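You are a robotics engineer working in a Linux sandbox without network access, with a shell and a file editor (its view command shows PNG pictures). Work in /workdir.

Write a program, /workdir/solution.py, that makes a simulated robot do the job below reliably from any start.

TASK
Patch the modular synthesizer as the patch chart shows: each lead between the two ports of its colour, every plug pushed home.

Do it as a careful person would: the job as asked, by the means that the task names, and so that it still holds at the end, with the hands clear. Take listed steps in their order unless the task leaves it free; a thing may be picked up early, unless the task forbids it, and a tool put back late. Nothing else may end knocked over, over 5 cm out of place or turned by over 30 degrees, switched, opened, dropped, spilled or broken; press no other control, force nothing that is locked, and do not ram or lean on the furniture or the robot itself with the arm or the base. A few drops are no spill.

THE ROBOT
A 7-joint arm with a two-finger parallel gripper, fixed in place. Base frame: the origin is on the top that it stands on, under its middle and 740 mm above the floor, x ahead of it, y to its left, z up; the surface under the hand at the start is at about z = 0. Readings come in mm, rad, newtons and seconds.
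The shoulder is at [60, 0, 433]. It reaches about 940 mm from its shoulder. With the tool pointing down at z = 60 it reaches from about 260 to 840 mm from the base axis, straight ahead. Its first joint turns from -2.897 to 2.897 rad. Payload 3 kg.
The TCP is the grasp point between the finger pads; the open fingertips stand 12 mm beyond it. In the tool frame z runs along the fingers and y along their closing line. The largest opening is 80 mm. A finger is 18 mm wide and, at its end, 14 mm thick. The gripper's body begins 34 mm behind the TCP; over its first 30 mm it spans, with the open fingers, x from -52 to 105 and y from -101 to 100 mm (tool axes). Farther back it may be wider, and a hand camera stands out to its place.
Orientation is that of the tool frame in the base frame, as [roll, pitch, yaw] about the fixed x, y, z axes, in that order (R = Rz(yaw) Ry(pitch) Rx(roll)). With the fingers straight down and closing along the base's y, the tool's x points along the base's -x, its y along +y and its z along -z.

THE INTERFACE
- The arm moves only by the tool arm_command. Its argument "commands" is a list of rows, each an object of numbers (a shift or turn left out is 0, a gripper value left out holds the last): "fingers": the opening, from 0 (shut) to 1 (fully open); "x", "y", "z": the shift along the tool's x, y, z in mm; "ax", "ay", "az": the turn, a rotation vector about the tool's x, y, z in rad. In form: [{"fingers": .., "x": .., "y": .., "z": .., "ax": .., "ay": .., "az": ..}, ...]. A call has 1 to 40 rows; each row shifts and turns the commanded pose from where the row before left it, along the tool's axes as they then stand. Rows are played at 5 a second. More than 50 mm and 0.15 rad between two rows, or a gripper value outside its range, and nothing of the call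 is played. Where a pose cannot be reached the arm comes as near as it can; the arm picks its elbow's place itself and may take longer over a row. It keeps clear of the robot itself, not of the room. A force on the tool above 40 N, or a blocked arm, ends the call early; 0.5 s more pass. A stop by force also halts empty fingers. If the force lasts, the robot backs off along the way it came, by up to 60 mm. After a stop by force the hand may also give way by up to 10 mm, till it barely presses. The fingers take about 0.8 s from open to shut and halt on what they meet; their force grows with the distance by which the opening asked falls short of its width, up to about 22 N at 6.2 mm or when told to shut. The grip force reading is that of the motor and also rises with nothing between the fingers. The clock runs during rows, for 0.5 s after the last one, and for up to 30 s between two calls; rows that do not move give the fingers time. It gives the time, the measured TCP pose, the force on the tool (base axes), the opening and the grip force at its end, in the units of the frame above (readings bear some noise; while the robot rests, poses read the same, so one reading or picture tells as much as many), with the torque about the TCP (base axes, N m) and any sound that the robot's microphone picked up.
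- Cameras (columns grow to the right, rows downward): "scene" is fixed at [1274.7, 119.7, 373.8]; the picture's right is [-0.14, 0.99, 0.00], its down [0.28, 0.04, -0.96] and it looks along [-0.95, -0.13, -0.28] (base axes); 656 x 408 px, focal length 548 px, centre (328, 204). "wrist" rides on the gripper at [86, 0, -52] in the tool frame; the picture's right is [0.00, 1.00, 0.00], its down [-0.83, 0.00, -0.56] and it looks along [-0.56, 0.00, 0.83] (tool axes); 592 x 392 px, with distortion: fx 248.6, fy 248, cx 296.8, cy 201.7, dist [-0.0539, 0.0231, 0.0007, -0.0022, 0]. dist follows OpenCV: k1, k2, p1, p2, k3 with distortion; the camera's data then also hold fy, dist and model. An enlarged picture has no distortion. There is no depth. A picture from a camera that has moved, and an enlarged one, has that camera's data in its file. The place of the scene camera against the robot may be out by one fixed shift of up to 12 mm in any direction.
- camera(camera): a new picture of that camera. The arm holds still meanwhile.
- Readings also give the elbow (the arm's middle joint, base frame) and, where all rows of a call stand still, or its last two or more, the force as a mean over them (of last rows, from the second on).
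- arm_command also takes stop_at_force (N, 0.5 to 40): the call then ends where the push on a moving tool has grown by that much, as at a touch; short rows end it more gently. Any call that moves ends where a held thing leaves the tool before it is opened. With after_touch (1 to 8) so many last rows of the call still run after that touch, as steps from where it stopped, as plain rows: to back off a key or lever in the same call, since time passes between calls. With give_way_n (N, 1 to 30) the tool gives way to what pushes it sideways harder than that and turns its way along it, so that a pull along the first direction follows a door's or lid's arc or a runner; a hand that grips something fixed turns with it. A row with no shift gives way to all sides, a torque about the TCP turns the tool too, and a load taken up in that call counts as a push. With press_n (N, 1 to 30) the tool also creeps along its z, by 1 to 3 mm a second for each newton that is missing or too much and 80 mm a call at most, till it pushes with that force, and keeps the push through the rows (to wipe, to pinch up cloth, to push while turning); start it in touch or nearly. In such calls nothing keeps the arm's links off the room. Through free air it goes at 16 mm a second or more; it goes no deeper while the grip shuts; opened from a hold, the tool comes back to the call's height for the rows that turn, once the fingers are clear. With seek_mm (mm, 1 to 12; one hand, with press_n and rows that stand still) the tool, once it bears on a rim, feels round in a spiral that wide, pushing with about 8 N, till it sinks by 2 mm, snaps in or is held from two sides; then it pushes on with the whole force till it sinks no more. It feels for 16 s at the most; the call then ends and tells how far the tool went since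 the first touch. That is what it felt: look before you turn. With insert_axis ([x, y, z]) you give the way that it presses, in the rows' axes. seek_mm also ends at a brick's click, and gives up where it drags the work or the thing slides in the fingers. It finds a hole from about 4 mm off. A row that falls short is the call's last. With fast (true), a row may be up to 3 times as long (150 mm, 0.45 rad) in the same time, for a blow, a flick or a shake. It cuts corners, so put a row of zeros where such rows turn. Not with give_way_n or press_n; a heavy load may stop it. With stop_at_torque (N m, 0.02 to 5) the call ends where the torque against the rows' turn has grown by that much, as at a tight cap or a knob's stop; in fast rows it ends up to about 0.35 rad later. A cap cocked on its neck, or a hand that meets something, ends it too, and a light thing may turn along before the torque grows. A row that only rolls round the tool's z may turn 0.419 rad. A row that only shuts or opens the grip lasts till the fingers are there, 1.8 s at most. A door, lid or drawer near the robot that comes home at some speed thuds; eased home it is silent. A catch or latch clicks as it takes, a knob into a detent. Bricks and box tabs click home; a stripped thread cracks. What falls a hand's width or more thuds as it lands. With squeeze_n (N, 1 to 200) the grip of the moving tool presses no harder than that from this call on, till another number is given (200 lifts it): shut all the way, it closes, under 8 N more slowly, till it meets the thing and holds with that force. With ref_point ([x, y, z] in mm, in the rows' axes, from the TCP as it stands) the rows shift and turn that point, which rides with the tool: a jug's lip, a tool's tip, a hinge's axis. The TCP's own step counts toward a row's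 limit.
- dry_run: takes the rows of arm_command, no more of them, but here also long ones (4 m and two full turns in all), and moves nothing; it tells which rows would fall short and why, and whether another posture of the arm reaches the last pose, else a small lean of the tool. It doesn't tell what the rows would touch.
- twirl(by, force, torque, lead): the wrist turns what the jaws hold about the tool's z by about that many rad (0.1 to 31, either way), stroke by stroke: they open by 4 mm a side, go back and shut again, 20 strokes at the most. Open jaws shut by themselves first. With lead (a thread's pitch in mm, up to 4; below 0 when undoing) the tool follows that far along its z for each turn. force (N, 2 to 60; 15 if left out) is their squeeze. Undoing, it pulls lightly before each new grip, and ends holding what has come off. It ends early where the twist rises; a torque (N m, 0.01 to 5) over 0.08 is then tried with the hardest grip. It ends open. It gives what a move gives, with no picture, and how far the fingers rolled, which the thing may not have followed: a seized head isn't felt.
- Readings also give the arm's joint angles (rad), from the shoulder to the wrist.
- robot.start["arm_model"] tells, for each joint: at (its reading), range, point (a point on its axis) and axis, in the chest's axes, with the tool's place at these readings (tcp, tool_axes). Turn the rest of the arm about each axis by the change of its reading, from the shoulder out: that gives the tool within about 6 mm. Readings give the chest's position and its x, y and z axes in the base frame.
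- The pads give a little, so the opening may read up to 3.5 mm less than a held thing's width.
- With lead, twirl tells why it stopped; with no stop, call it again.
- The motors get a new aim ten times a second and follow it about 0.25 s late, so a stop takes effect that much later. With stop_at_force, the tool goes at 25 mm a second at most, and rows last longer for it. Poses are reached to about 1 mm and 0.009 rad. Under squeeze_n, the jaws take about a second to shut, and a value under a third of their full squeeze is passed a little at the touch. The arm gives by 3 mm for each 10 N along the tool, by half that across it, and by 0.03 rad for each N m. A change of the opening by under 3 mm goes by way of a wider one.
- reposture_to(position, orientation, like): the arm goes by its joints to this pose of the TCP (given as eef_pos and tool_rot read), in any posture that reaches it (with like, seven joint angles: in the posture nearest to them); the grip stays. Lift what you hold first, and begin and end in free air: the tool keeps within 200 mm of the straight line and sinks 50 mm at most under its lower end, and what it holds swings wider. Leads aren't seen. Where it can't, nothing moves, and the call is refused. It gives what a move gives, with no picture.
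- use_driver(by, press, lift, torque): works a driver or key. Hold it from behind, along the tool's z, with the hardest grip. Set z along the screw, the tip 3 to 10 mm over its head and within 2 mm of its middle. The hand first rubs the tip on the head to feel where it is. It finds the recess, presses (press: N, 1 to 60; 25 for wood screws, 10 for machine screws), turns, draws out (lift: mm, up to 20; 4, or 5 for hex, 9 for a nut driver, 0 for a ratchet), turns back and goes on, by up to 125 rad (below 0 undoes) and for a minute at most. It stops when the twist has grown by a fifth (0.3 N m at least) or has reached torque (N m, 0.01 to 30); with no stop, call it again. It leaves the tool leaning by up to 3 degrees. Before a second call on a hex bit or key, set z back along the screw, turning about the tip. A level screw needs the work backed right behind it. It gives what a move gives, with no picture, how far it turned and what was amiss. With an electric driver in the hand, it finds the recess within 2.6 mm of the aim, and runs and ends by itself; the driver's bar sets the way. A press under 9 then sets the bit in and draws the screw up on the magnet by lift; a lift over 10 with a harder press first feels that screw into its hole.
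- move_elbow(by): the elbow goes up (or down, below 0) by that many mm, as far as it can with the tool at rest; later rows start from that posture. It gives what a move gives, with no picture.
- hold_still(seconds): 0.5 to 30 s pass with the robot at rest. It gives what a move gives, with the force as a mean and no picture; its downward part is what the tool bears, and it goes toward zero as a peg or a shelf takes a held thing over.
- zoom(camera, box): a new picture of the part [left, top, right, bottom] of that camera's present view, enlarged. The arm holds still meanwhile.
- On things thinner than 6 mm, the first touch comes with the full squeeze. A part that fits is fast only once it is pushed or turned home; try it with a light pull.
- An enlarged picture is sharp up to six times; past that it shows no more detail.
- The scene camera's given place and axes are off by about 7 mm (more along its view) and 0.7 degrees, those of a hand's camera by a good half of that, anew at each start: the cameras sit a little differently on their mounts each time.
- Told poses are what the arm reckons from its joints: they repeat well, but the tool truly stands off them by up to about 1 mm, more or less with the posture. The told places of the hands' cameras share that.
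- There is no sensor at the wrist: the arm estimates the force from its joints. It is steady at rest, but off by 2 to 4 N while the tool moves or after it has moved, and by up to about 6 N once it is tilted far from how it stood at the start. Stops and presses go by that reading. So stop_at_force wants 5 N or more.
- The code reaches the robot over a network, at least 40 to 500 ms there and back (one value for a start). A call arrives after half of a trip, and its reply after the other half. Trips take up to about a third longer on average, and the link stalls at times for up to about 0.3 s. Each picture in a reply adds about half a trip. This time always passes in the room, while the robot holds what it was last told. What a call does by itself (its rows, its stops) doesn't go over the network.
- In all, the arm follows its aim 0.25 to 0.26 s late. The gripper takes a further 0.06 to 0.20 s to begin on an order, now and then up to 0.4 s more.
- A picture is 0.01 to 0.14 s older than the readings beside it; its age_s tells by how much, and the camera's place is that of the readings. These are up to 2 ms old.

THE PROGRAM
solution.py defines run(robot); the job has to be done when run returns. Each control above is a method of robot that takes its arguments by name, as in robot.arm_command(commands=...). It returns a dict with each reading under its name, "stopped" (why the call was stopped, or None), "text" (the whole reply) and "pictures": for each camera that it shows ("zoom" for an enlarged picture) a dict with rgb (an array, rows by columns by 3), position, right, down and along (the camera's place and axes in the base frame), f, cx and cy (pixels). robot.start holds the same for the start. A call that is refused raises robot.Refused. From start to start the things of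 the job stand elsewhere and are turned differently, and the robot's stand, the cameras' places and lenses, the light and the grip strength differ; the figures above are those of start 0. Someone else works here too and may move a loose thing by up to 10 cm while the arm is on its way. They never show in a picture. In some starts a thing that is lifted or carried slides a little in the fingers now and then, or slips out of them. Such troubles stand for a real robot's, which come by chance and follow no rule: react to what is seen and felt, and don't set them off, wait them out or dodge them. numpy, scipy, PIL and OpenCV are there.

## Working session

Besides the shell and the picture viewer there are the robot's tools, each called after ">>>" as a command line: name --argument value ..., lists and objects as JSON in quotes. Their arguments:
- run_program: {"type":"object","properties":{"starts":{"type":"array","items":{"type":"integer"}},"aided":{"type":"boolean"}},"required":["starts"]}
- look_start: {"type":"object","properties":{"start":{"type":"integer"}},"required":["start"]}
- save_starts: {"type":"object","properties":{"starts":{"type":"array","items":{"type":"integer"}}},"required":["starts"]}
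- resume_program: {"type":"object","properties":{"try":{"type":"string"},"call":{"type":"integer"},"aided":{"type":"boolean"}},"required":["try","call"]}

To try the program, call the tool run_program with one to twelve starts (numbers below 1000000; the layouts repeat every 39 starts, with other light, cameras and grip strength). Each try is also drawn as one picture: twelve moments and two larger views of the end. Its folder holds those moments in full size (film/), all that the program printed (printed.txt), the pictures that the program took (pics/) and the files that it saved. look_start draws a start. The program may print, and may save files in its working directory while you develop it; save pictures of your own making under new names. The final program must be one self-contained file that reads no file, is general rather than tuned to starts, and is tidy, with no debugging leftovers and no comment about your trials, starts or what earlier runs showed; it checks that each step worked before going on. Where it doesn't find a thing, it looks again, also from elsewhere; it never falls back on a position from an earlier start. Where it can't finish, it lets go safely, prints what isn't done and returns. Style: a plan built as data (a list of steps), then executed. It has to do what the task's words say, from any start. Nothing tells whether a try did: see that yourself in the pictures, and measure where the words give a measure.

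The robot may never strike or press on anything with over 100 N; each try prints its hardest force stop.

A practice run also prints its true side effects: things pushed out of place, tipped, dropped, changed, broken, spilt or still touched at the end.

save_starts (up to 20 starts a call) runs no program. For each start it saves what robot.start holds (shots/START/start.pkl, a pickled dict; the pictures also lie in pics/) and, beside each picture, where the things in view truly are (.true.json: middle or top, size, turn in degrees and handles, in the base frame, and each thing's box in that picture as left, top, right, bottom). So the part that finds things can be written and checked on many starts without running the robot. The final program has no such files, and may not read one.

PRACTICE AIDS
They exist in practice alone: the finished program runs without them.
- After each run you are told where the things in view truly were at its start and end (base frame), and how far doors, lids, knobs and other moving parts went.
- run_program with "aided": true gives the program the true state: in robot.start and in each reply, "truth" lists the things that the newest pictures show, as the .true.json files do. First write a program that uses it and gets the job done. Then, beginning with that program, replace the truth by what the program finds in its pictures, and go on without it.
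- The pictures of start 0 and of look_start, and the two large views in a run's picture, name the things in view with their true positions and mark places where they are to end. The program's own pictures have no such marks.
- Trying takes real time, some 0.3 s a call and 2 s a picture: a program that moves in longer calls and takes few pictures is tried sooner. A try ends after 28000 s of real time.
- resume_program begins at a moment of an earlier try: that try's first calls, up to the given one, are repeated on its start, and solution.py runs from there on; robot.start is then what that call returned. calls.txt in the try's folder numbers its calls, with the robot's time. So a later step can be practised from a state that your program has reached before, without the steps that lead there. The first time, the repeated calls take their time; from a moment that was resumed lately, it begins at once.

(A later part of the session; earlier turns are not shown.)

```bash
cd /workdir; cat src/a_geometry.py src/b_panel.py
```

```text
"""Patch a modular synthesizer as its patch chart shows.

The wrist camera finds the panel, calibrates itself on the jacks and reads the chart. The plan
is then one step for each plug: find it, grip its barrel aslant, measure it in the fingers and
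press it into its jack. Lengths are in mm and angles in rad unless a name says otherwise.
"""
import contextlib
import heapq
import itertools
from collections import Counter, defaultdict, namedtuple
from functools import partial

import cv2
import numpy as np
from scipy.ndimage import map_coordinates
from scipy.optimize import least_squares, linear_sum_assignment
from scipy.sparse.csgraph import connected_components, dijkstra
from scipy.spatial.transform import Rotation

UP = np.array([0.0, 0.0, 1.0])

# The chart's card, measured from the middle of the knobs in its drawing, with the stand behind it.
CARD_LOW, CARD_HIGH = np.array([-215.0, -260.0, -160.0]), np.array([215.0, 60.0, 2.0])

# The synthesizer in its own frame: x along the modules, y towards the knobs, z = 0 on the panel.
COLUMNS, COLUMN_PITCH, ROW_PITCH = 6, 55.0, 38.0
FRONT, BACK = 0, 1
KNOB_Y, KNOB_RADIUS, KNOB_HEIGHT = 64.0, 10.0, 12.0
CASE_LOW, CASE_HIGH = np.array([-179.0, -41.0, -60.0]), np.array([179.0, 83.0, 1.0])
CHEEK_BOXES = (((-181, -43, -60), (-169, 85, 4)), ((169, -43, -60), (181, 85, 4)))
PANEL_HEIGHT, MAT_THICKNESS, MAT_FRONT = 57.0, 11.0, -240.0
SHELF_LOW, SHELF_HIGH = np.array([-1500.0, 280.0, 585.0]), np.array([1500.0, 600.0, 1500.0])  # over the bench's back

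# A plug: metal tip, coloured barrel, tapering strain relief.
TIP_LENGTH, BARREL_LENGTH, BARREL_RADIUS, BODY_LENGTH = 14.0, 26.0, 5.45, 36.0
TIP_RADIUS, RELIEF_RADII = 1.75, (3.8, 2.75)
GRIP_SPOT = 17.0  # how far behind the barrel's front the pads hold it

# Hue range in degrees at middling brightness, and least saturation, after white balance.
COLOURS = {"red": (-14, 7, 0.42), "orange": (9, 26, 0.53), "yellow": (39, 62, 0.48),
           "green": (95, 170, 0.25), "blue": (198, 240, 0.30), "purple": (247, 310, 0.25)}

CABLE_LENGTH, ABOVE_LEADS = 245.0, 225.0

# The hand as boxes in the tool frame, each from its low to its high corner.
OPENING, FINGER_CORNER = 29.0, np.array([9.0, 12.0])
FINGER_BOXES = np.array([[(-9, y, -37), (9, y + 14, 12)] for y in (OPENING / 2, -OPENING / 2 - 14)])
BODY_BOXES = np.array([[(x0, -half, z0), (x1, half, z1)] for x0, x1, half, z0, z1 in (
    (-20, 20, 101, -66, -37), (-31, 31, 101, -100, -66), (-52, -29, 18, -89, -50), (31, 80, 15, -100, -80),
    (78, 102, 15, -90, -57), (100, 114, 15, -82, -66), (-42, 42, 42, -260, -100))])
SPAN_BOXES = np.vstack([BODY_BOXES, [[FINGER_BOXES[1, 0], FINGER_BOXES[0, 1]]]])  # with the gap between the fingers
# The robot's stand in the base frame: plate, pedestal with the first link, and pole.
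STAND_BOXES = (((-200, -120, 66), (147, 218, 101)), ((-200, -110, 0), (135, 110, 260)), ((-175, 150, 0), (-95, 230, 1500)))
WRIST_LENGTH, HUB_HEIGHT, STRAIGHT_ELBOW = 207.0, 350.0, 0.65

Port = namedtuple("Port", "column row")
Plug = namedtuple("Plug", "front axis")  # middle of the barrel's front face; direction of the tip
PORTS = [Port(column, row) for column in range(COLUMNS) for row in (FRONT, BACK)]


class Setback(Exception):
    """Something didn't go as meant; the step may be tried again."""


# ---------------------------------------------------------------- geometry

def unit(vector):
    return np.asarray(vector, float) / np.linalg.norm(vector)


def turn(rotation_vector):
    return Rotation.from_rotvec(rotation_vector).as_matrix()


def turn_of(matrix):
    return Rotation.from_matrix(matrix).as_rotvec()


def azimuth(vector):
    return np.arctan2(vector[1], vector[0])


def level(angle):
    return np.array([np.cos(angle), np.sin(angle), 0.0])


def wrapped(angle, low=-np.pi):
    return (angle - low) % (2 * np.pi) + low


def axes_from(z, x):
    """Right-handed axes with this z, and x as near to the given one as can be."""
    z = unit(z)
    x = unit(x - z * np.dot(x, z))
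    return np.column_stack([x, np.cross(z, x), z])


class Pose(namedtuple("Pose", "at axes")):
    """A rigid frame."""

    def __matmul__(self, other):
        return Pose(self.place(other.at), self.axes @ other.axes)

    def inverse(self):
        return Pose(-self.at @ self.axes, self.axes.T)

    def place(self, points):
        return self.at + np.asarray(points, float) @ self.axes.T

    def local(self, points):
        return (np.asarray(points, float) - self.at) @ self.axes

    def shifted(self, by):
        return Pose(self.at + by, self.axes)

    def at_height(self, z):
        return self.shifted(UP * (z - self.at[2]))

    def carry(self, plug):
        return Plug(self.place(plug.front), self.axes @ plug.axis)


def distances(points, others):
    """From each of the points to each of the others."""
    return np.linalg.norm(np.reshape(points, (-1, 1, 3)) - np.reshape(others, (1, -1, 3)), axis=-1)


def between(start, goal, share=0.5):
    return Pose(start.at + (goal.at - start.at) * share, turn(turn_of(goal.axes @ start.axes.T) * share) @ start.axes)


def jack_spot(port):
    return np.array([(port.column - (COLUMNS - 1) / 2) * COLUMN_PITCH, (port.row - 0.5) * ROW_PITCH, 0])


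def knob_spots():
    return np.array([[jack_spot(Port(column, BACK))[0], KNOB_Y, 0] for column in range(COLUMNS)])


def tip_of(plug):
    return plug.front + plug.axis * TIP_LENGTH


def middle_of(plug):
    return plug.front - plug.axis * BARREL_LENGTH / 2


class View:
    """A picture of the wrist camera with its lens model."""

    def __init__(self, picture, correction=np.zeros(6)):
        left, _, right = np.linalg.svd(np.column_stack([picture[k] for k in ("right", "down", "along")]))
        self.rgb = picture["rgb"]
        self.told = Pose(np.array(picture["position"], float), left @ right)
        self.focal = np.array([picture["f"], picture.get("fy", picture["f"])], float)
        self.centre = np.array([picture["cx"], picture["cy"]], float) - 0.5
        self.distortion = np.array(picture.get("dist", np.zeros(5)), float)
        self.correct(correction)

    def correct(self, correction):
        """Apply the error of the camera's mount: a shift and a turn in the camera's axes."""
        self.pose = self.told @ Pose(correction[:3], turn(correction[3:]))

    def project(self, points):
        """Pixels and depths of base-frame points."""
        seen = self.pose.local(points)
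        depth = np.maximum(seen[..., 2], 1.0)
        x, y = seen[..., 0] / depth, seen[..., 1] / depth
        k1, k2, p1, p2, k3 = self.distortion
        r2 = np.minimum(x * x + y * y, 3.0)
        gain = 1 + r2 * (k1 + r2 * (k2 + r2 * k3))
        bent = np.stack([x * gain + 2 * p1 * x * y + p2 * (r2 + 2 * x * x),
                         y * gain + 2 * p2 * x * y + p1 * (r2 + 2 * y * y)], -1)
        return bent * self.focal + self.centre, depth

    def shows(self, pixels):
        """Which pixels lie in the picture, and not on the shut fingers at its lower edge."""
        x, y = np.moveaxis((pixels - self.centre) / self.focal, -1, 0)
        on_fingers = (y > 0.31) & (np.abs(x) < 0.65 * y - 0.05)
        return ((pixels > 1) & (pixels < np.array(self.rgb.shape[1::-1]) - 2)).all(-1) & ~on_fingers

    def rays(self, pixels):
        flat = ((np.asarray(pixels, float) - self.centre) / self.focal).reshape(-1, 1, 2)
        flat = cv2.undistortPoints(flat, np.eye(3), self.distortion).reshape(-1, 2)
        rays = np.column_stack([flat, np.ones(len(flat))]) @ self.pose.axes.T
        return rays / np.linalg.norm(rays, axis=1, keepdims=True)

    def flatten(self, plane, xs, ys):
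        """The picture as it would look painted on the xy plane of that frame."""
        x, y = np.meshgrid(xs, ys)
        pixels = self.project(plane.place(np.stack([x, y, 0 * x], -1)))[0].astype(np.float32)
        return cv2.remap(self.rgb, pixels[..., 0], pixels[..., 1], cv2.INTER_CUBIC)


# ---------------------------------------------------------------- panel and chart

def disc_match(image, radius, margin, step, ring=False):
    """For each pixel, how much it looks like the middle of a dark disc."""
    half = int(round((radius + margin) / step))
    r = np.hypot(*np.mgrid[-half:half + 1, -half:half + 1]) * step
    template = np.clip((r - radius) / step + 0.5, 0, 1) + (0.5 * ((r > 2) & (r < 2.8)) if ring else 0)
    grey = image.astype(np.float32).mean(2)
    match = cv2.matchTemplate(grey, cv2.GaussianBlur(template.astype(np.float32), (0, 0), 1), cv2.TM_CCOEFF_NORMED)
    contrast = cv2.GaussianBlur(grey, (0, 0), half) - cv2.GaussianBlur(grey, (0, 0), half / 3)
    return np.where(contrast > 2, np.pad(np.nan_to_num(match), half), 0).astype(np.float32)


def match_panel(view):
    """Score and frame of the best match of the panel's pattern of jacks and knobs."""
    step, reach = 2.0, 100
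    xs = np.arange(-1000, 1000, step)
    flat = view.flatten(Pose(UP * PANEL_HEIGHT, np.eye(3)), xs, xs)
    jacks = cv2.dilate(np.maximum(disc_match(flat, 6.5, 4, step), 0), np.ones((3, 3)))
    knobs = cv2.dilate(np.maximum(disc_match(flat, KNOB_RADIUS + 1, 5, step), 0), np.ones((7, 7)))
    rows, columns = np.nonzero(cv2.blur((jacks > 0.6).astype(np.float32), (81, 81)) > 0.015)
    inside = (np.minimum(rows, columns) >= reach) & (np.maximum(rows, columns) < len(xs) - reach)
    rows, columns = rows[inside], columns[inside]
    parts = [(jacks, jack_spot(port)) for port in PORTS] + [(knobs, spot) for spot in knob_spots()]
    best = (0.0, None)
    for yaw in np.radians(np.arange(0, 360, 2)) if len(rows) else []:
        axes, score = turn(UP * yaw), 0
        for response, spot in parts:
            dx, dy, _ = np.round(axes @ spot / step).astype(int)
            score = score + response[rows + dy, columns + dx] / len(parts)
        k = np.argmax(score)
        if score[k] > best[0]:
            best = (score[k], Pose(np.array([xs[columns[k]], xs[rows[k]], PANEL_HEIGHT]), axes))
    return best


def sight_jacks(view, panel, reach):
    """The pixel of each empty jack that shows within `reach` of where it is expected."""
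    step, sightings = 0.5, {}
    span = np.arange(-reach - 9, reach + 9.1, step)
    for port in PORTS:
        plane = panel.shifted(panel.axes @ jack_spot(port))
        if not view.shows(view.project(plane.at)[0]):
            continue
        match = disc_match(view.flatten(plane, span, span), 6.5, 2, step, ring=True)
        row, column = np.unravel_index(np.argmax(match), match.shape)
        if match[row, column] > 0.78 and max(abs(span[row]), abs(span[column])) < reach:
            weight = np.maximum(match[row - 2:row + 3, column - 2:column + 3] - match[row, column] + 0.08, 0)
            x = weight.sum(0) @ span[column - 2:column + 3] / weight.sum()
            y = weight.sum(1) @ span[row - 2:row + 3] / weight.sum()
            sightings[port] = view.project(plane.place([x, y, 0]))[0]
    return sightings


def align_columns(views, panel):
    """The pattern also matches fairly well one column off; take the shift at which most jacks show."""
    shifts = [panel.shifted(panel.axes[:, 0] * COLUMN_PITCH * columns) for columns in (0, -1, 1)]
    return max(shifts, key=lambda shifted: sum(len(sight_jacks(view, shifted, 14)) for view in views))


def adjust_panel(views, panel, correction, reach):
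    """Fit the panel's frame and the camera's mount error to the jacks in all the views."""
    sightings = [(view, sight_jacks(view, panel, reach)) for view in views]
    sightings = [(view, seen) for view, seen in sightings if len(seen) >= 3]
    if len(sightings) < 3:
        raise Setback("too few jacks show")

    def misfit(x):
        frame = Pose(x[6:9], turn(UP * x[9]))
        errors = []
        for view, seen in sightings:
            view.correct(x[:6])
            pixels = view.project(frame.place([jack_spot(port) for port in seen]))[0]
            errors.append((pixels - list(seen.values())).ravel() / 0.3)
        return np.concatenate(errors + [x[:3] / 4, x[3:6] / 0.01])

    start = np.r_[correction, panel.at, azimuth(panel.axes[:, 0])]
    fit = least_squares(misfit, start, loss="soft_l1", x_scale=[1] * 3 + [0.005] * 3 + [1] * 3 + [0.005])
    trace("adjust", [len(s) for _, s in sightings], fit.x[:3], fit.x[3:6] * 1000, fit.x[6:], np.median(np.abs(fit.fun)))  #DEV
    if np.median(np.abs(fit.fun)) > 2:
        raise Setback("the views of the panel disagree")
    for view in views:
        view.correct(fit.x[:6])
    return Pose(fit.x[6:9], turn(UP * fit.x[9])), fit.x[:6]


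def panel_print(views, panel, margin=0):
    """The panel's print at 1 mm a pixel, with a margin round it: local contrast where no lead hides it."""
    xs, ys = (np.arange(CASE_LOW[k] + 8 - margin, CASE_HIGH[k] - 7 + margin) for k in (0, 1))
    total, count = np.zeros((2, len(ys), len(xs)), np.float32)
    for view in views:
        flat = view.flatten(panel, xs, ys).astype(np.float32)
        plain = cv2.erode(((np.ptp(flat, axis=2) < 0.3 * flat.max(2) + 10) & (flat.max(2) > 0)).astype(np.float32), np.ones((3, 3)))
        grey = np.log(flat.mean(2) + 30) * plain
        surround = cv2.GaussianBlur(grey, (0, 0), 5) / (cv2.GaussianBlur(plain, (0, 0), 5) + 1e-3)
        total, count = total + (grey - surround) * plain, count + plain
    return total / np.maximum(count, 2)


def follow_panel(views, panel, known_print):
    """The panel's frame where its print shows now, which may be some way from where it was."""
    wide, best = cv2.GaussianBlur(panel_print(views, panel, 130), (0, 0), 1.2), (0.0, None)
    known_print = cv2.GaussianBlur(known_print, (0, 0), 1.2)
    corner = CASE_LOW[:2] + 8
    for yaw in np.radians(np.arange(-36, 36.1, 1.5)):
        axes = turn(UP * yaw)[:2, :2]
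        warp = np.column_stack([axes, (axes - np.eye(2)) @ (corner - 130)])
        match = cv2.matchTemplate(cv2.warpAffine(wide, warp, wide.shape[::-1], flags=cv2.WARP_INVERSE_MAP | cv2.INTER_LINEAR),
                                  known_print, cv2.TM_CCORR_NORMED)
        _, score, _, spot = cv2.minMaxLoc(match)
        if score > best[0]:
            best = (score, np.column_stack([axes, warp @ [*spot, 1]]).astype(np.float32))
    trace("follow", best[0])  #DEV
    if best[0] < 0.4:
        raise Setback("the synthesizer doesn't show where it stood")
    warp = best[1]
    with contextlib.suppress(cv2.error):
        warp = cv2.findTransformECC(known_print, wide, warp.copy(), cv2.MOTION_EUCLIDEAN)[1]
    return panel @ Pose(np.r_[warp @ [*-corner, 1] + corner - 130, 0], turn(UP * np.arctan2(warp[1, 0], warp[0, 0])))


def white_gains(views, panel):
    """The colour cast, from the grey of the panel."""
    pixels = np.vstack([view.flatten(panel, np.arange(-150, 150, 5), np.arange(-30, 50, 5)).reshape(-1, 3)
                        for view in views]).astype(float)
    pixels = pixels[(pixels.min(1) > 70) & (pixels.max(1) < 245)]
    return np.median(pixels / pixels.mean(1, keepdims=True), 0)


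def colour_field(rgb, colour, gains, highlight_area):
    """Each pixel's distance from the edge of that colour's patches, positive inside them."""
    hue, saturation, value = cv2.split(cv2.cvtColor((rgb / gains / 255).astype(np.float32), cv2.COLOR_RGB2HSV))
    low, high, least = COLOURS[colour]
    glare = np.clip((rgb[..., 0] - 235.0) / 15, 0, 1)  # where red is clipped, warm colours look paler and yellower
    hue = hue - 15 * (value - 0.6) - 2 * glare  # in shade they look redder
    mask = ((hue - low) % 360 < high - low) & (saturation + 0.12 * glare > least) & (saturation * value > 0.065)
    # A plug's glaring side can't be told from wood, so it counts only beside such a patch and on pale ground.
    beside = cv2.dilate(cv2.medianBlur(mask.astype(np.uint8), 5), cv2.getStructuringElement(cv2.MORPH_ELLIPSE, (35, 35))) > 0
    pale_ground = cv2.blur((saturation > 0.28).astype(np.float32), (81, 81)) < 0.55
    mask |= (glare > 0.7) & ((hue - low) % 360 < high - low + 11) & (saturation > max(least - 0.2, 0.3)) & beside & pale_ground
    mask = cv2.medianBlur(cv2.morphologyEx(mask.astype(np.uint8), cv2.MORPH_CLOSE, np.ones((3, 3))), 3)
    _, labels, stats, _ = cv2.connectedComponentsWithStats(1 - mask, connectivity=4)
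    mask[stats[labels, cv2.CC_STAT_AREA] < highlight_area] = 1
    inside, outside = (np.minimum(cv2.distanceTransform(m, cv2.DIST_L2, cv2.DIST_MASK_PRECISE), 500)
                       for m in (mask, 1 - mask))
    return np.where(mask, inside - 0.5, 0.5 - outside)


def peaks(field, least, spacing):
    """Columns and rows of the field's local maxima, highest first."""
    rows, columns = np.nonzero((field >= least) & (field == cv2.dilate(field, np.ones((3, 3)))))
    found = []
    for k in np.argsort(-field[rows, columns])[:3000]:
        if all(np.hypot(columns[k] - x, rows[k] - y) > spacing for x, y in found):
            found.append((columns[k], rows[k]))
            if len(found) == 80:
                break
    return np.array(found, int).reshape(-1, 2)


def find_chart(views, panel):
    """The frame of the card behind the synthesizer: x along it, y up it, z out of its face."""
    sift, points = cv2.SIFT_create(contrastThreshold=0.02), []
    features = [sift.detectAndCompute(cv2.cvtColor(view.rgb, cv2.COLOR_RGB2GRAY), None) for view in views]
    for i, j in itertools.combinations(range(len(views)), 2):
        pairs = [m for m, n in cv2.BFMatcher().knnMatch(features[i][1], features[j][1], k=2)
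                 if m.distance < 0.8 * n.distance]
        if not pairs:
            continue
        a = views[i].rays([features[i][0][m.queryIdx].pt for m in pairs])
        b = views[j].rays([features[j][0][m.trainIdx].pt for m in pairs])
        base, normal = views[j].pose.at - views[i].pose.at, np.cross(a, b)
        size = np.maximum(np.linalg.norm(normal, axis=1), 1e-6)
        reach = (np.cross(base, b) * normal).sum(1) / size ** 2
        meet = (np.abs(normal @ base) / size < 3) & (reach > 100) & (reach < 800)
        points += list(views[i].pose.at + a[meet] * reach[meet, None])
    points = np.array([p for p in points if 20 < p[2] < 400 and panel.local(p)[1] > CASE_HIGH[1] + 10])
    if len(points) < 20:
        raise Setback("no chart shows behind the synthesizer")
    best, random = np.zeros(len(points), bool), np.random.default_rng(0)
    for _ in range(400):
        p, q, r = points[random.choice(len(points), 3, replace=False)]
        normal = np.cross(q - p, r - p)
        on_plane = np.abs((points - p) @ normal) < 3 * np.linalg.norm(normal)
        best = on_plane if on_plane.sum() > best.sum() else best
    if best.sum() < 15:
        raise Setback("the chart's face wasn't found")
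    middle = points[best].mean(0)
    normal = np.linalg.svd(points[best] - middle, full_matrices=False)[2][2]
    normal *= np.sign(normal @ (views[0].pose.at - middle))
    trace("chart", len(points), best.sum(), panel.local(middle), normal @ panel.axes)  #DEV
    return Pose(middle, axes_from(normal, np.cross(UP, normal)))


def read_chart(view, chart, gains):
    """The two ports of each colour, and the card's frame moved to the middle of the drawing's row of knobs."""
    xs, ys = np.arange(-320, 320), np.arange(-200, 220)
    flat = view.flatten(chart, xs, ys)
    dark = disc_match(flat, 10.5, 5, 1)
    knobs = peaks(np.where(np.ptp(flat, axis=2) < 45, dark, 0).astype(np.float32), 0.7, 20)
    lines = [knobs[np.abs(knobs[:, 1] - y) < 8] for y in knobs[:, 1]]
    lines = [line[np.argsort(line[:, 0])] for line in lines if len(line) == COLUMNS]
    lines = [line for line in lines if np.ptp(np.diff(line[:, 0])) < 8]
    if not lines:
        raise Setback("the chart's row of knobs doesn't show")
    knob_x, knob_y = lines[0][:, 0], int(lines[0][:, 1].mean())
    hue, saturation, _ = cv2.split(cv2.cvtColor((cv2.blur(flat, (5, 5)) / gains / 255).astype(np.float32), cv2.COLOR_RGB2HSV))
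    # The two rows of ports are the first heights below the knobs at which every column is coloured.
    coloured = cv2.erode(saturation, np.ones((7, 7)))[:knob_y, knob_x].min(1)
    rows = sorted(y for _, y in peaks(coloured[:, None], max(0.17, 0.6 * coloured.max()), 20))[-2:]
    if len(rows) < 2:
        raise Setback("the chart's ports don't show")
    # Each colour is due to two ports.
    hues, middles = [hue[rows[port.row], knob_x[port.column]] for port in PORTS], [(low + high) / 2 for low, high, _ in COLOURS.values()]
    misses = np.abs(wrapped(np.radians(np.subtract.outer(np.repeat(middles, 2), hues))))
    slots, chosen = linear_sum_assignment(misses ** 2)
    trace("read", knob_y - np.array(rows), coloured[rows], hue[rows][:, knob_x].round(), misses[slots, chosen].max())  #DEV
    if misses[slots, chosen].max() > 0.55:
        raise Setback("the chart's colours couldn't be told apart")
    patch = {colour: tuple(PORTS[k] for k in sorted(pair)) for colour, pair in zip(COLOURS, chosen.reshape(-1, 2))}
    return patch, chart.shifted(chart.axes @ [xs[0] + knob_x.mean(), ys[knob_y], 0])
```

```bash
cd /workdir; cat src/c_plugs.py; cat dev/hooks.py
```

```text
# ---------------------------------------------------------------- plugs

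class Silhouette:
    """One colour's patches in one view."""

    def __init__(self, view, colour, gains):
        self.view = view
        doubled = cv2.resize(view.rgb, None, fx=2, fy=2, interpolation=cv2.INTER_CUBIC)
        field = colour_field(doubled, colour, gains, (view.focal[0] / 10) ** 2)
        self.field = cv2.GaussianBlur(field, (0, 0), 0.8) / 2

    def inset(self, points):
        """How far inside the patches the points appear, in mm at their own distance."""
        pixels, depth = self.view.project(points)
        spots = np.moveaxis(pixels[..., ::-1] * 2 + 0.5, -1, 0)
        return map_coordinates(self.field, spots, order=1, mode="nearest") * depth / self.view.focal[0]

    def seen_inset(self, points):
        """The same, but not a number where the view doesn't show the points."""
        return np.where(self.view.shows(self.view.project(points)[0]), self.inset(points), np.nan)

    def sight_lines(self, spots, step):
        """For each of these places in the field, a row of points along its ray."""
        return self.view.pose.at + self.view.rays((spots - 0.5) / 2)[:, None] * np.arange(60, 500, step)[:, None]


def find_cable(silhouettes, wanted):
    """Points on the lead: where the middle of a thin patch in one view falls on such patches in the others."""
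    found = [np.zeros((0, 3))]
    for silhouette in silhouettes:
        field = silhouette.field
        spots = np.argwhere((field > 0.2) & (field < 12) & (field > cv2.dilate(field, np.ones((3, 3))) - 0.2))
        if len(spots):
            spots = spots[np.unique(spots // 10, axis=0, return_index=True)[1]]
            points = silhouette.sight_lines(spots[::1 + len(spots) // 400, ::-1], 2)
            insets = np.array([other.seen_inset(points) for other in silhouettes])
            hits, misses = ((insets > -0.3) & (insets < 7)).sum(0), (insets < -1).sum(0)
            score = (hits - misses + np.nansum(np.clip(insets, -1, 2), 0) / 100) * (wanted(points) & (hits >= 3 + misses))
            found.append(points[np.arange(len(points)), score.argmax(1)][score.max(1) > 0])
    points = np.vstack(found)
    points = points[np.unique(points // 6, axis=0, return_index=True)[1]]
    return points[(distances(points, points) < 12).sum(1) > 2] if len(points) else points


def outline(plug, eye):
    """Points on the plug's outline as seen from `eye`, and which of them aren't hidden by the barrel."""
    sight = eye - middle_of(plug)
    facing = unit(sight) @ plug.axis
    across = sight - plug.axis * (sight @ plug.axis)
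    near = unit(across)
    side = np.cross(plug.axis, near)
    back = np.r_[np.linspace(1.5, BARREL_LENGTH - 2, 8), BARREL_LENGTH + np.array([3, 5.5, 8])]
    radius = np.where(back < BARREL_LENGTH, BARREL_RADIUS, np.interp(back, [BARREL_LENGTH, BODY_LENGTH], RELIEF_RADII))
    lean = np.minimum(radius / np.linalg.norm(across), 0.9)
    middles = plug.front - np.outer(back, plug.axis) + np.outer(radius * lean, near)
    widths = np.outer(radius * np.sqrt(1 - lean ** 2), side)
    bulge = -np.sign((eye - plug.front) @ plug.axis)
    rim = [plug.front + BARREL_RADIUS * (bulge * np.cos(a) * near + np.sin(a) * side)
           for a in (-0.9, -0.7, -0.5, 0.5, 0.7, 0.9)]
    clear = (back < BARREL_LENGTH) | ((back - BARREL_LENGTH) * np.sqrt(1 - facing ** 2) > 4.5 * abs(facing) + 1)
    return np.vstack([middles + widths, middles - widths, rim]), np.r_[clear, clear, [True] * len(rim)]


def nudged(plug, x):
    """The plug shifted by x[:3] and turned about its middle by x[3:6]."""
    axis = turn(x[3:6]) @ plug.axis
    return Plug(middle_of(plug) + x[:3] + axis * BARREL_LENGTH / 2, axis)


def fit_plug(silhouettes, plug):
    """Fit the plug's outline to the views. Also gives the share of the outline that matches in each."""
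    def errors(guess):
        result = []
        for silhouette in silhouettes:
            points, clear = outline(guess, silhouette.view.pose.at)
            result.append(np.where(clear, silhouette.seen_inset(points), np.nan))
        return np.array(result)

    def misfit(x):
        return np.r_[np.nan_to_num(errors(nudged(plug, x)) - x[6]).ravel(), x[:3] / 30, x[3:6] / 2, x[6] * 3]

    x = np.zeros(7)
    for scale in (1.5, 0.4):
        x = least_squares(misfit, x + 1e-3, loss="cauchy", f_scale=scale, x_scale=[1] * 3 + [0.07] * 3 + [1],
                          max_nfev=25).x
    error = np.abs(errors(nudged(plug, x)) - x[6])
    return nudged(plug, x), (error < 0.9).sum(1) / np.maximum(np.isfinite(error).sum(1), 15)


def sphere_directions(count):
    k = np.arange(count) + 0.5
    z = 1 - 2 * k / count
    return np.column_stack([np.sqrt(1 - z * z) * np.cos(2.39996 * k), np.sqrt(1 - z * z) * np.sin(2.39996 * k), z])


def thickness_at(points, silhouettes):
    """How many views show each point, and its least and greatest inset; of several views, one may mislead."""
    insets = np.sort([silhouette.seen_inset(points) for silhouette in silhouettes], axis=0)
    count = np.isfinite(insets).sum(0)
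    greatest = np.take_along_axis(insets, np.maximum(count - 2, 0)[None], 0)[0]
    return count, np.where(count > 3, insets[1], insets[0]), greatest


def profile_misfit(fronts, axes, silhouettes):
    """How far the thickness along each of these plugs is from a plug's, with nothing ahead and the cable behind."""
    backs = np.array([-6, -3, 0, 3, 7, 13, 19, 23, 30, 35, 42])
    profile = np.array([-3, -3, 0, 2.7, 4.7, 4.7, 4.7, 4.7, 3, 2.4, 1.7])
    count, least, _ = thickness_at(fronts[..., None, :] - axes[..., None, :] * backs[:, None], silhouettes)
    return np.where(count > 1, np.abs(np.clip(least, -3, 4.7) - profile), 2.5).sum(-1)


def plug_at(seed, silhouettes, wanted):
    """The plug that fits best round this point, if any fits well."""
    axes = sphere_directions(600)
    fronts = seed + axes[:, None] * np.arange(4, 24, 3)[:, None]
    misfits, fits = profile_misfit(fronts, axes[:, None], silhouettes), []
    while len(fits) < 4 and misfits.min() < 20:
        a, s = np.unravel_index(np.argmin(misfits), misfits.shape)
        plug, shares = fit_plug(silhouettes, Plug(fronts[a, s], axes[a]))
        misfit = profile_misfit(*plug, silhouettes)
        trace("  cand", seed, plug.front, plug.axis, shares, misfits[a, s], misfit)  #DEV
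        sound = np.sort(shares)[-3:].mean() > 0.7 and misfit < 18 and wanted(plug.front - np.outer([-8, 0, BARREL_LENGTH], plug.axis)).all()
        fits.append(((shares.mean() - misfit / 40) * sound, plug))
        misfits[axes @ axes[a] > 0.88] = np.inf
    score, plug = max(fits, key=lambda fit: fit[0], default=(0, None))
    return plug if score > 0 else None


def find_plugs(silhouettes, wanted):
    """The plugs that the views agree on, among the places for which `wanted` holds."""
    seeds = []
    for silhouette in silhouettes:
        spots = peaks(silhouette.field, 1.8, 10)
        if len(spots):
            points = silhouette.sight_lines(spots, 1.5)
            count, least, greatest = thickness_at(points, silhouettes)
            thick = np.where(wanted(points) & (count > 2) & (greatest < BARREL_RADIUS + 2.5), least, -9)
            seeds += [(t.max(), p[np.argmax(t)]) for t, p in zip(thick, points) if t.max() > 3]
    plugs, tried = [], []
    for _, seed in sorted(seeds, key=lambda item: -item[0]):
        middles = [middle_of(plug) for plug in plugs]
        if len(tried) < 25 and distances(tried, seed).min(initial=99) > 9 and distances(middles, seed).min(initial=99) > 18:
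            tried.append(seed)
            plug = plug_at(seed, silhouettes, wanted)
            if plug and distances(middles, middle_of(plug)).min(initial=99) > 9:
                plugs.append(plug)
    return plugs


def rise_in(silhouettes, jack):
    """How far above home a plug stands in the jack: infinite if there is none, and None if the views don't tell."""
    insets = np.array([silhouette.seen_inset(jack + UP * np.array([[15], [20], [24]])).max() for silhouette in silhouettes])
    if (insets < 0).sum() >= 3 and not (insets > 2.5).sum() >= 2:
        return np.inf
    showing = [silhouette for silhouette, inset in zip(silhouettes, insets) if inset > 2.5]
    if len(showing) < 2:
        return None
    plug, shares = max((fit_plug(showing, Plug(jack + UP * rise, -UP)) for rise in (0, 6)), key=lambda fit: fit[1].sum())
    trace("  rise", plug.front - jack, plug.axis, shares)  #DEV
    upright = np.linalg.norm((middle_of(plug) - jack)[:2]) < 3.5 and plug.axis[2] < -0.95
    rise = (plug.front - jack)[2]
    # A cable across the plug's foot makes it look raised; one view of the foot settles that.
    foot = np.nanmax([silhouette.seen_inset(jack + unit((silhouette.view.pose.at - jack) * [1, 1, 0]) * 4.6 + UP * [[2.5]])[0]
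                      for silhouette in silhouettes] + [-1])
    return rise if upright and np.sort(shares)[-2] > 0.65 and (rise < 2.5 or foot < 0) else None


def plug_edges(plug, eye):
    """Points on the edges of a plug that lies in the xz plane, their outward directions and their weights."""
    sight = unit(eye - middle_of(plug))
    facing, near = sight @ plug.axis, unit((sight - plug.axis * (sight @ plug.axis)) * [1, 0, 1])
    hidden = BARREL_RADIUS * abs(facing) / np.sqrt(1 - facing ** 2)
    sides = [(along, BARREL_RADIUS) for along in np.linspace(-1.5, 2 - BARREL_LENGTH, 8)]
    sides += [(along, TIP_RADIUS) for along in (2, 5, 8, 11) if facing > 0 or along > hidden + 1]
    sides += [(-BARREL_LENGTH - back, np.interp(back, [0, BODY_LENGTH - BARREL_LENGTH], RELIEF_RADII))
              for back in (2, 5, 8) if facing < 0 or back > hidden + 1]
    edges = [([along, 0, side * radius], [0, 0, side], 0.6) for along, radius in sides for side in (-1, 1)]
    if facing > 0 or TIP_LENGTH > hidden + 3:
        edges.append(([TIP_LENGTH, 0, 0], [1, 0, 0], 2))
    # Where the front face shows, its far rim is the outline and its near rim a faint extra edge.
    face = unit(eye - plug.front) @ plug.axis
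    extra = np.interp(face, [0.12, 0.25], [0, 0.7])
    for along, half, weight in ((-BARREL_LENGTH, 1, 1), (0, -1 if face > 0 else 1, 1), (0, 1, extra)):
        for angle in np.linspace(-1.05, 1.05, 7) if half > 0 else (-1.1, -0.8, -0.55, -0.45, 0.55, 0.8, 1.1):
            rim = np.array([0, half * np.cos(angle), np.sin(angle)])
            edges.append((rim * BARREL_RADIUS + [along, 0, 0], [half * np.sqrt(1 - facing ** 2), *(-half * facing * rim[1:])], weight))
    points, normals, weights = (np.array(column, float) for column in zip(*edges))
    axes = np.array([plug.axis, near, [0, 1, 0]])
    return plug.front + points @ axes, normals @ axes, weights / (weights.sum() - 4 * extra)


def fit_held(view, hand, held, pressed):
    """The plug between the fingers, in the tool frame, and how well the picture's edges bear it out."""
    eye, logs = hand.local(view.pose.at), np.log(view.rgb.astype(np.float32) + 12)
    near = unit((eye - held.front - held.axis * ((eye - held.front) @ held.axis)) * [1, 0, 1])
    axes = np.array([held.axis, near, [0, 1, 0]])
    # A shift towards the camera barely shows, so it has to be well borne out.
    leeway = np.array([4, 1.2, 1.2] if held.axis[0] > 0 else [0.6, 3, 1.2])

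    def turned(angle):
        axis = held.axis * np.cos(angle) + near * np.sin(angle)
        return Plug(held.front + (axis - held.axis) * GRIP_SPOT, axis)

    def best_shift(angle, shifts, image, width):
        points, normals, weights = plug_edges(turned(angle), eye)
        pixels = [view.project(hand.place(points + normals * side * width + (shifts @ axes)[:, None]))[0].astype(np.float32) for side in (-1, 1)]
        inner, outer = (cv2.remap(image, p[..., 0], p[..., 1], cv2.INTER_LINEAR, borderMode=cv2.BORDER_REPLICATE) for p in pixels)
        contrast = np.linalg.norm(inner - outer, axis=-1)
        oddness = np.hypot(np.linalg.norm(shifts / leeway, axis=1), np.hypot(0.3, min(angle / 0.1, 2.5)))
        scores = (contrast / (contrast + 0.35)) @ weights - (0.02 if pressed else 0.04) * oddness
        return scores.max(), angle, shifts[np.argmax(scores)]

    angle, shift = 0.3 * (held.axis[0] > 0), np.zeros(3)
    for spans, counts, blur, width in (((0.6, 9, 6, 1.2), (21, 23, 15, 5), 2.0, 0.55), ((0.08, 1.2, 1.2, 0.4), (9, 9, 9, 5), 1.2, 0.3),
                                       ((0.03, 0.4, 0.5, 0.12), (9, 9, 9, 5), 1.0, 0.2)):
        turns, *steps = (np.linspace(-span, span, count) for span, count in zip(spans, counts))
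        shifts, image = shift + np.array(list(itertools.product(*steps))), cv2.GaussianBlur(logs, (0, 0), blur)
        score, angle, shift = max((best_shift(angle + by, shifts, image, width) for by in turns), key=lambda fit: fit[0])
    trace("held", shift, np.degrees(angle), score)  #DEV
    global _edges; _edges = view.project(hand.place(plug_edges(turned(angle), eye)[0] + shift @ axes))[0]  #DEV
    trust = 1 - 0.65 * np.exp(-((shift[1] + angle * (GRIP_SPOT + TIP_LENGTH)) / 4) ** 2)  # small ones are mostly noise
    plug = turned(angle * trust)
    return Plug(plug.front + shift * [1, trust, 0] @ axes, plug.axis), score


# ---- development hooks
import time, traceback, pickle, os
np.set_printoptions(precision=2, suppress=True, linewidth=200)
LIMIT, MOST, AFTER = 1900, 8, 1
_lines = []; _count = [0]; _t0 = time.time(); _calls = [0]
def trace(*a):
    _lines.append(" ".join(str(round(float(x), 3) if isinstance(x, (float, np.floating)) else x) for x in a).replace("array", "").replace("np.float64", ""))
    open("log.txt", "w").write("\n".join(_lines) + "\n")
def snapshot(job, name):
    if name not in SNAPS or job.panel is None: return
    r = job.arm.robot; pic = r.start["pictures"]["scene"]; P = job.panel.place([0, -50, 20]); d = P - pic["position"]; H, W = pic["rgb"].shape[:2]
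    z = d @ pic["along"]; u = pic["cx"] + pic["f"] * (d @ pic["right"]) / z; v = pic["cy"] + pic["f"] * (d @ pic["down"]) / z
    w = min(W, 520 * pic["f"] / z); h = w * H / W; u = np.clip(u, w / 2, W - w / 2); v = np.clip(v, h / 2, H - h / 2)
    im = r.zoom(camera="scene", box=[float(x) for x in (u - w / 2, v - h / 2, u + w / 2, v + h / 2)])["pictures"]["zoom"]["rgb"]
    _count[0] += 1; cv2.imwrite("s%02d_%s.png" % (_count[0], name), im[:, :, ::-1]); trace("snap", _count[0], name)
def _plain(x):
    if isinstance(x, dict): return {_plain(k): _plain(v) for k, v in x.items()}
    if isinstance(x, (Pose, Plug, Port)): return (type(x).__name__, tuple(x))
    if isinstance(x, (list, tuple)): return type(x)(_plain(v) for v in x)
    return x
def _rich(x):
    if isinstance(x, dict): return {_rich(k): _rich(v) for k, v in x.items()}
    if isinstance(x, tuple) and len(x) == 2 and isinstance(x[0], str) and x[0] in ("Pose", "Plug", "Port"): return globals()[x[0]](*x[1])
    if isinstance(x, (list, tuple)): return type(x)(_rich(v) for v in x)
    return x
_steps = []; _resumed = []
def checkpoint(job, step):
    _steps.append(step)
    if _resumed and len(set(_steps)) > AFTER: raise RuntimeError("resumed step is over")
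    if job.arm.state["clock"] > LIMIT or _steps.count(step) > MOST: raise RuntimeError("dev limit")
    trace("STEP", step.action, *[a if isinstance(a, str) else "%d%s" % (a[0], "FB"[a[1]]) if isinstance(a, Port) else a for a in step.arguments], job.arm.state["clock"], "call", _calls[0])
    state = {k: v for k, v in vars(job).items() if k not in ("arm", "failed", "fumbles", "clearings", "shifts", "pushes", "misses")}
    pickle.dump(dict(job=_plain(state), correction=job.arm.correction, state={k: v for k, v in job.arm.state.items() if k != "pictures"}), open("state%04d.pkl" % _calls[0], "wb"))
class Counting:
    def __init__(self, robot, start): self._r, self.start, self.Refused = robot, start, robot.Refused
    def __getattr__(self, name):
        def call(**k):
            try: reply = getattr(self._r, name)(**k)
            finally: _calls[0] += 1
            if "heard" in reply["text"] and "press_n" not in k: trace("HEARD", [l for l in reply["text"].split("\n") if "heard" in l])
            return reply
        return call
_run, _Job = run, Job
def run(robot):
    global Job
    try:
        if robot.start["clock"] > 5:
            import glob; _resumed.append(1)
            def near(f):
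                s = pickle.load(open(f, "rb"))["state"]; return abs(s["clock"] - robot.start["clock"]) + np.abs(np.subtract(s["joint angles"], robot.start["joint angles"])).sum() * 50
            best = min((f for f in glob.glob("/workdir/runs/0[3-9]*/state*.pkl") if os.path.abspath(os.path.dirname(f)) != os.getcwd()), key=near); trace("resumed from", best, near(best))
            folder, call = best.split("/")[3], int(best[-8:-4]); saved = pickle.load(open("/workdir/runs/%s/state%04d.pkl" % (folder, call), "rb")); _calls[0] = call
            start = pickle.load(open("/workdir/runs/%s/start.pkl" % folder, "rb"))
            def Job(r):
                job = _Job(r); vars(job).update(_rich(saved["job"])); job.arm.correction = saved["correction"]; job.arm.state = saved["state"]
                return job
        else: start = robot.start
        pickle.dump(dict(start), open("start.pkl", "wb"))
        _run(Counting(robot, start))
    except Exception: trace(traceback.format_exc())
    trace("real time", time.time() - _t0)
```

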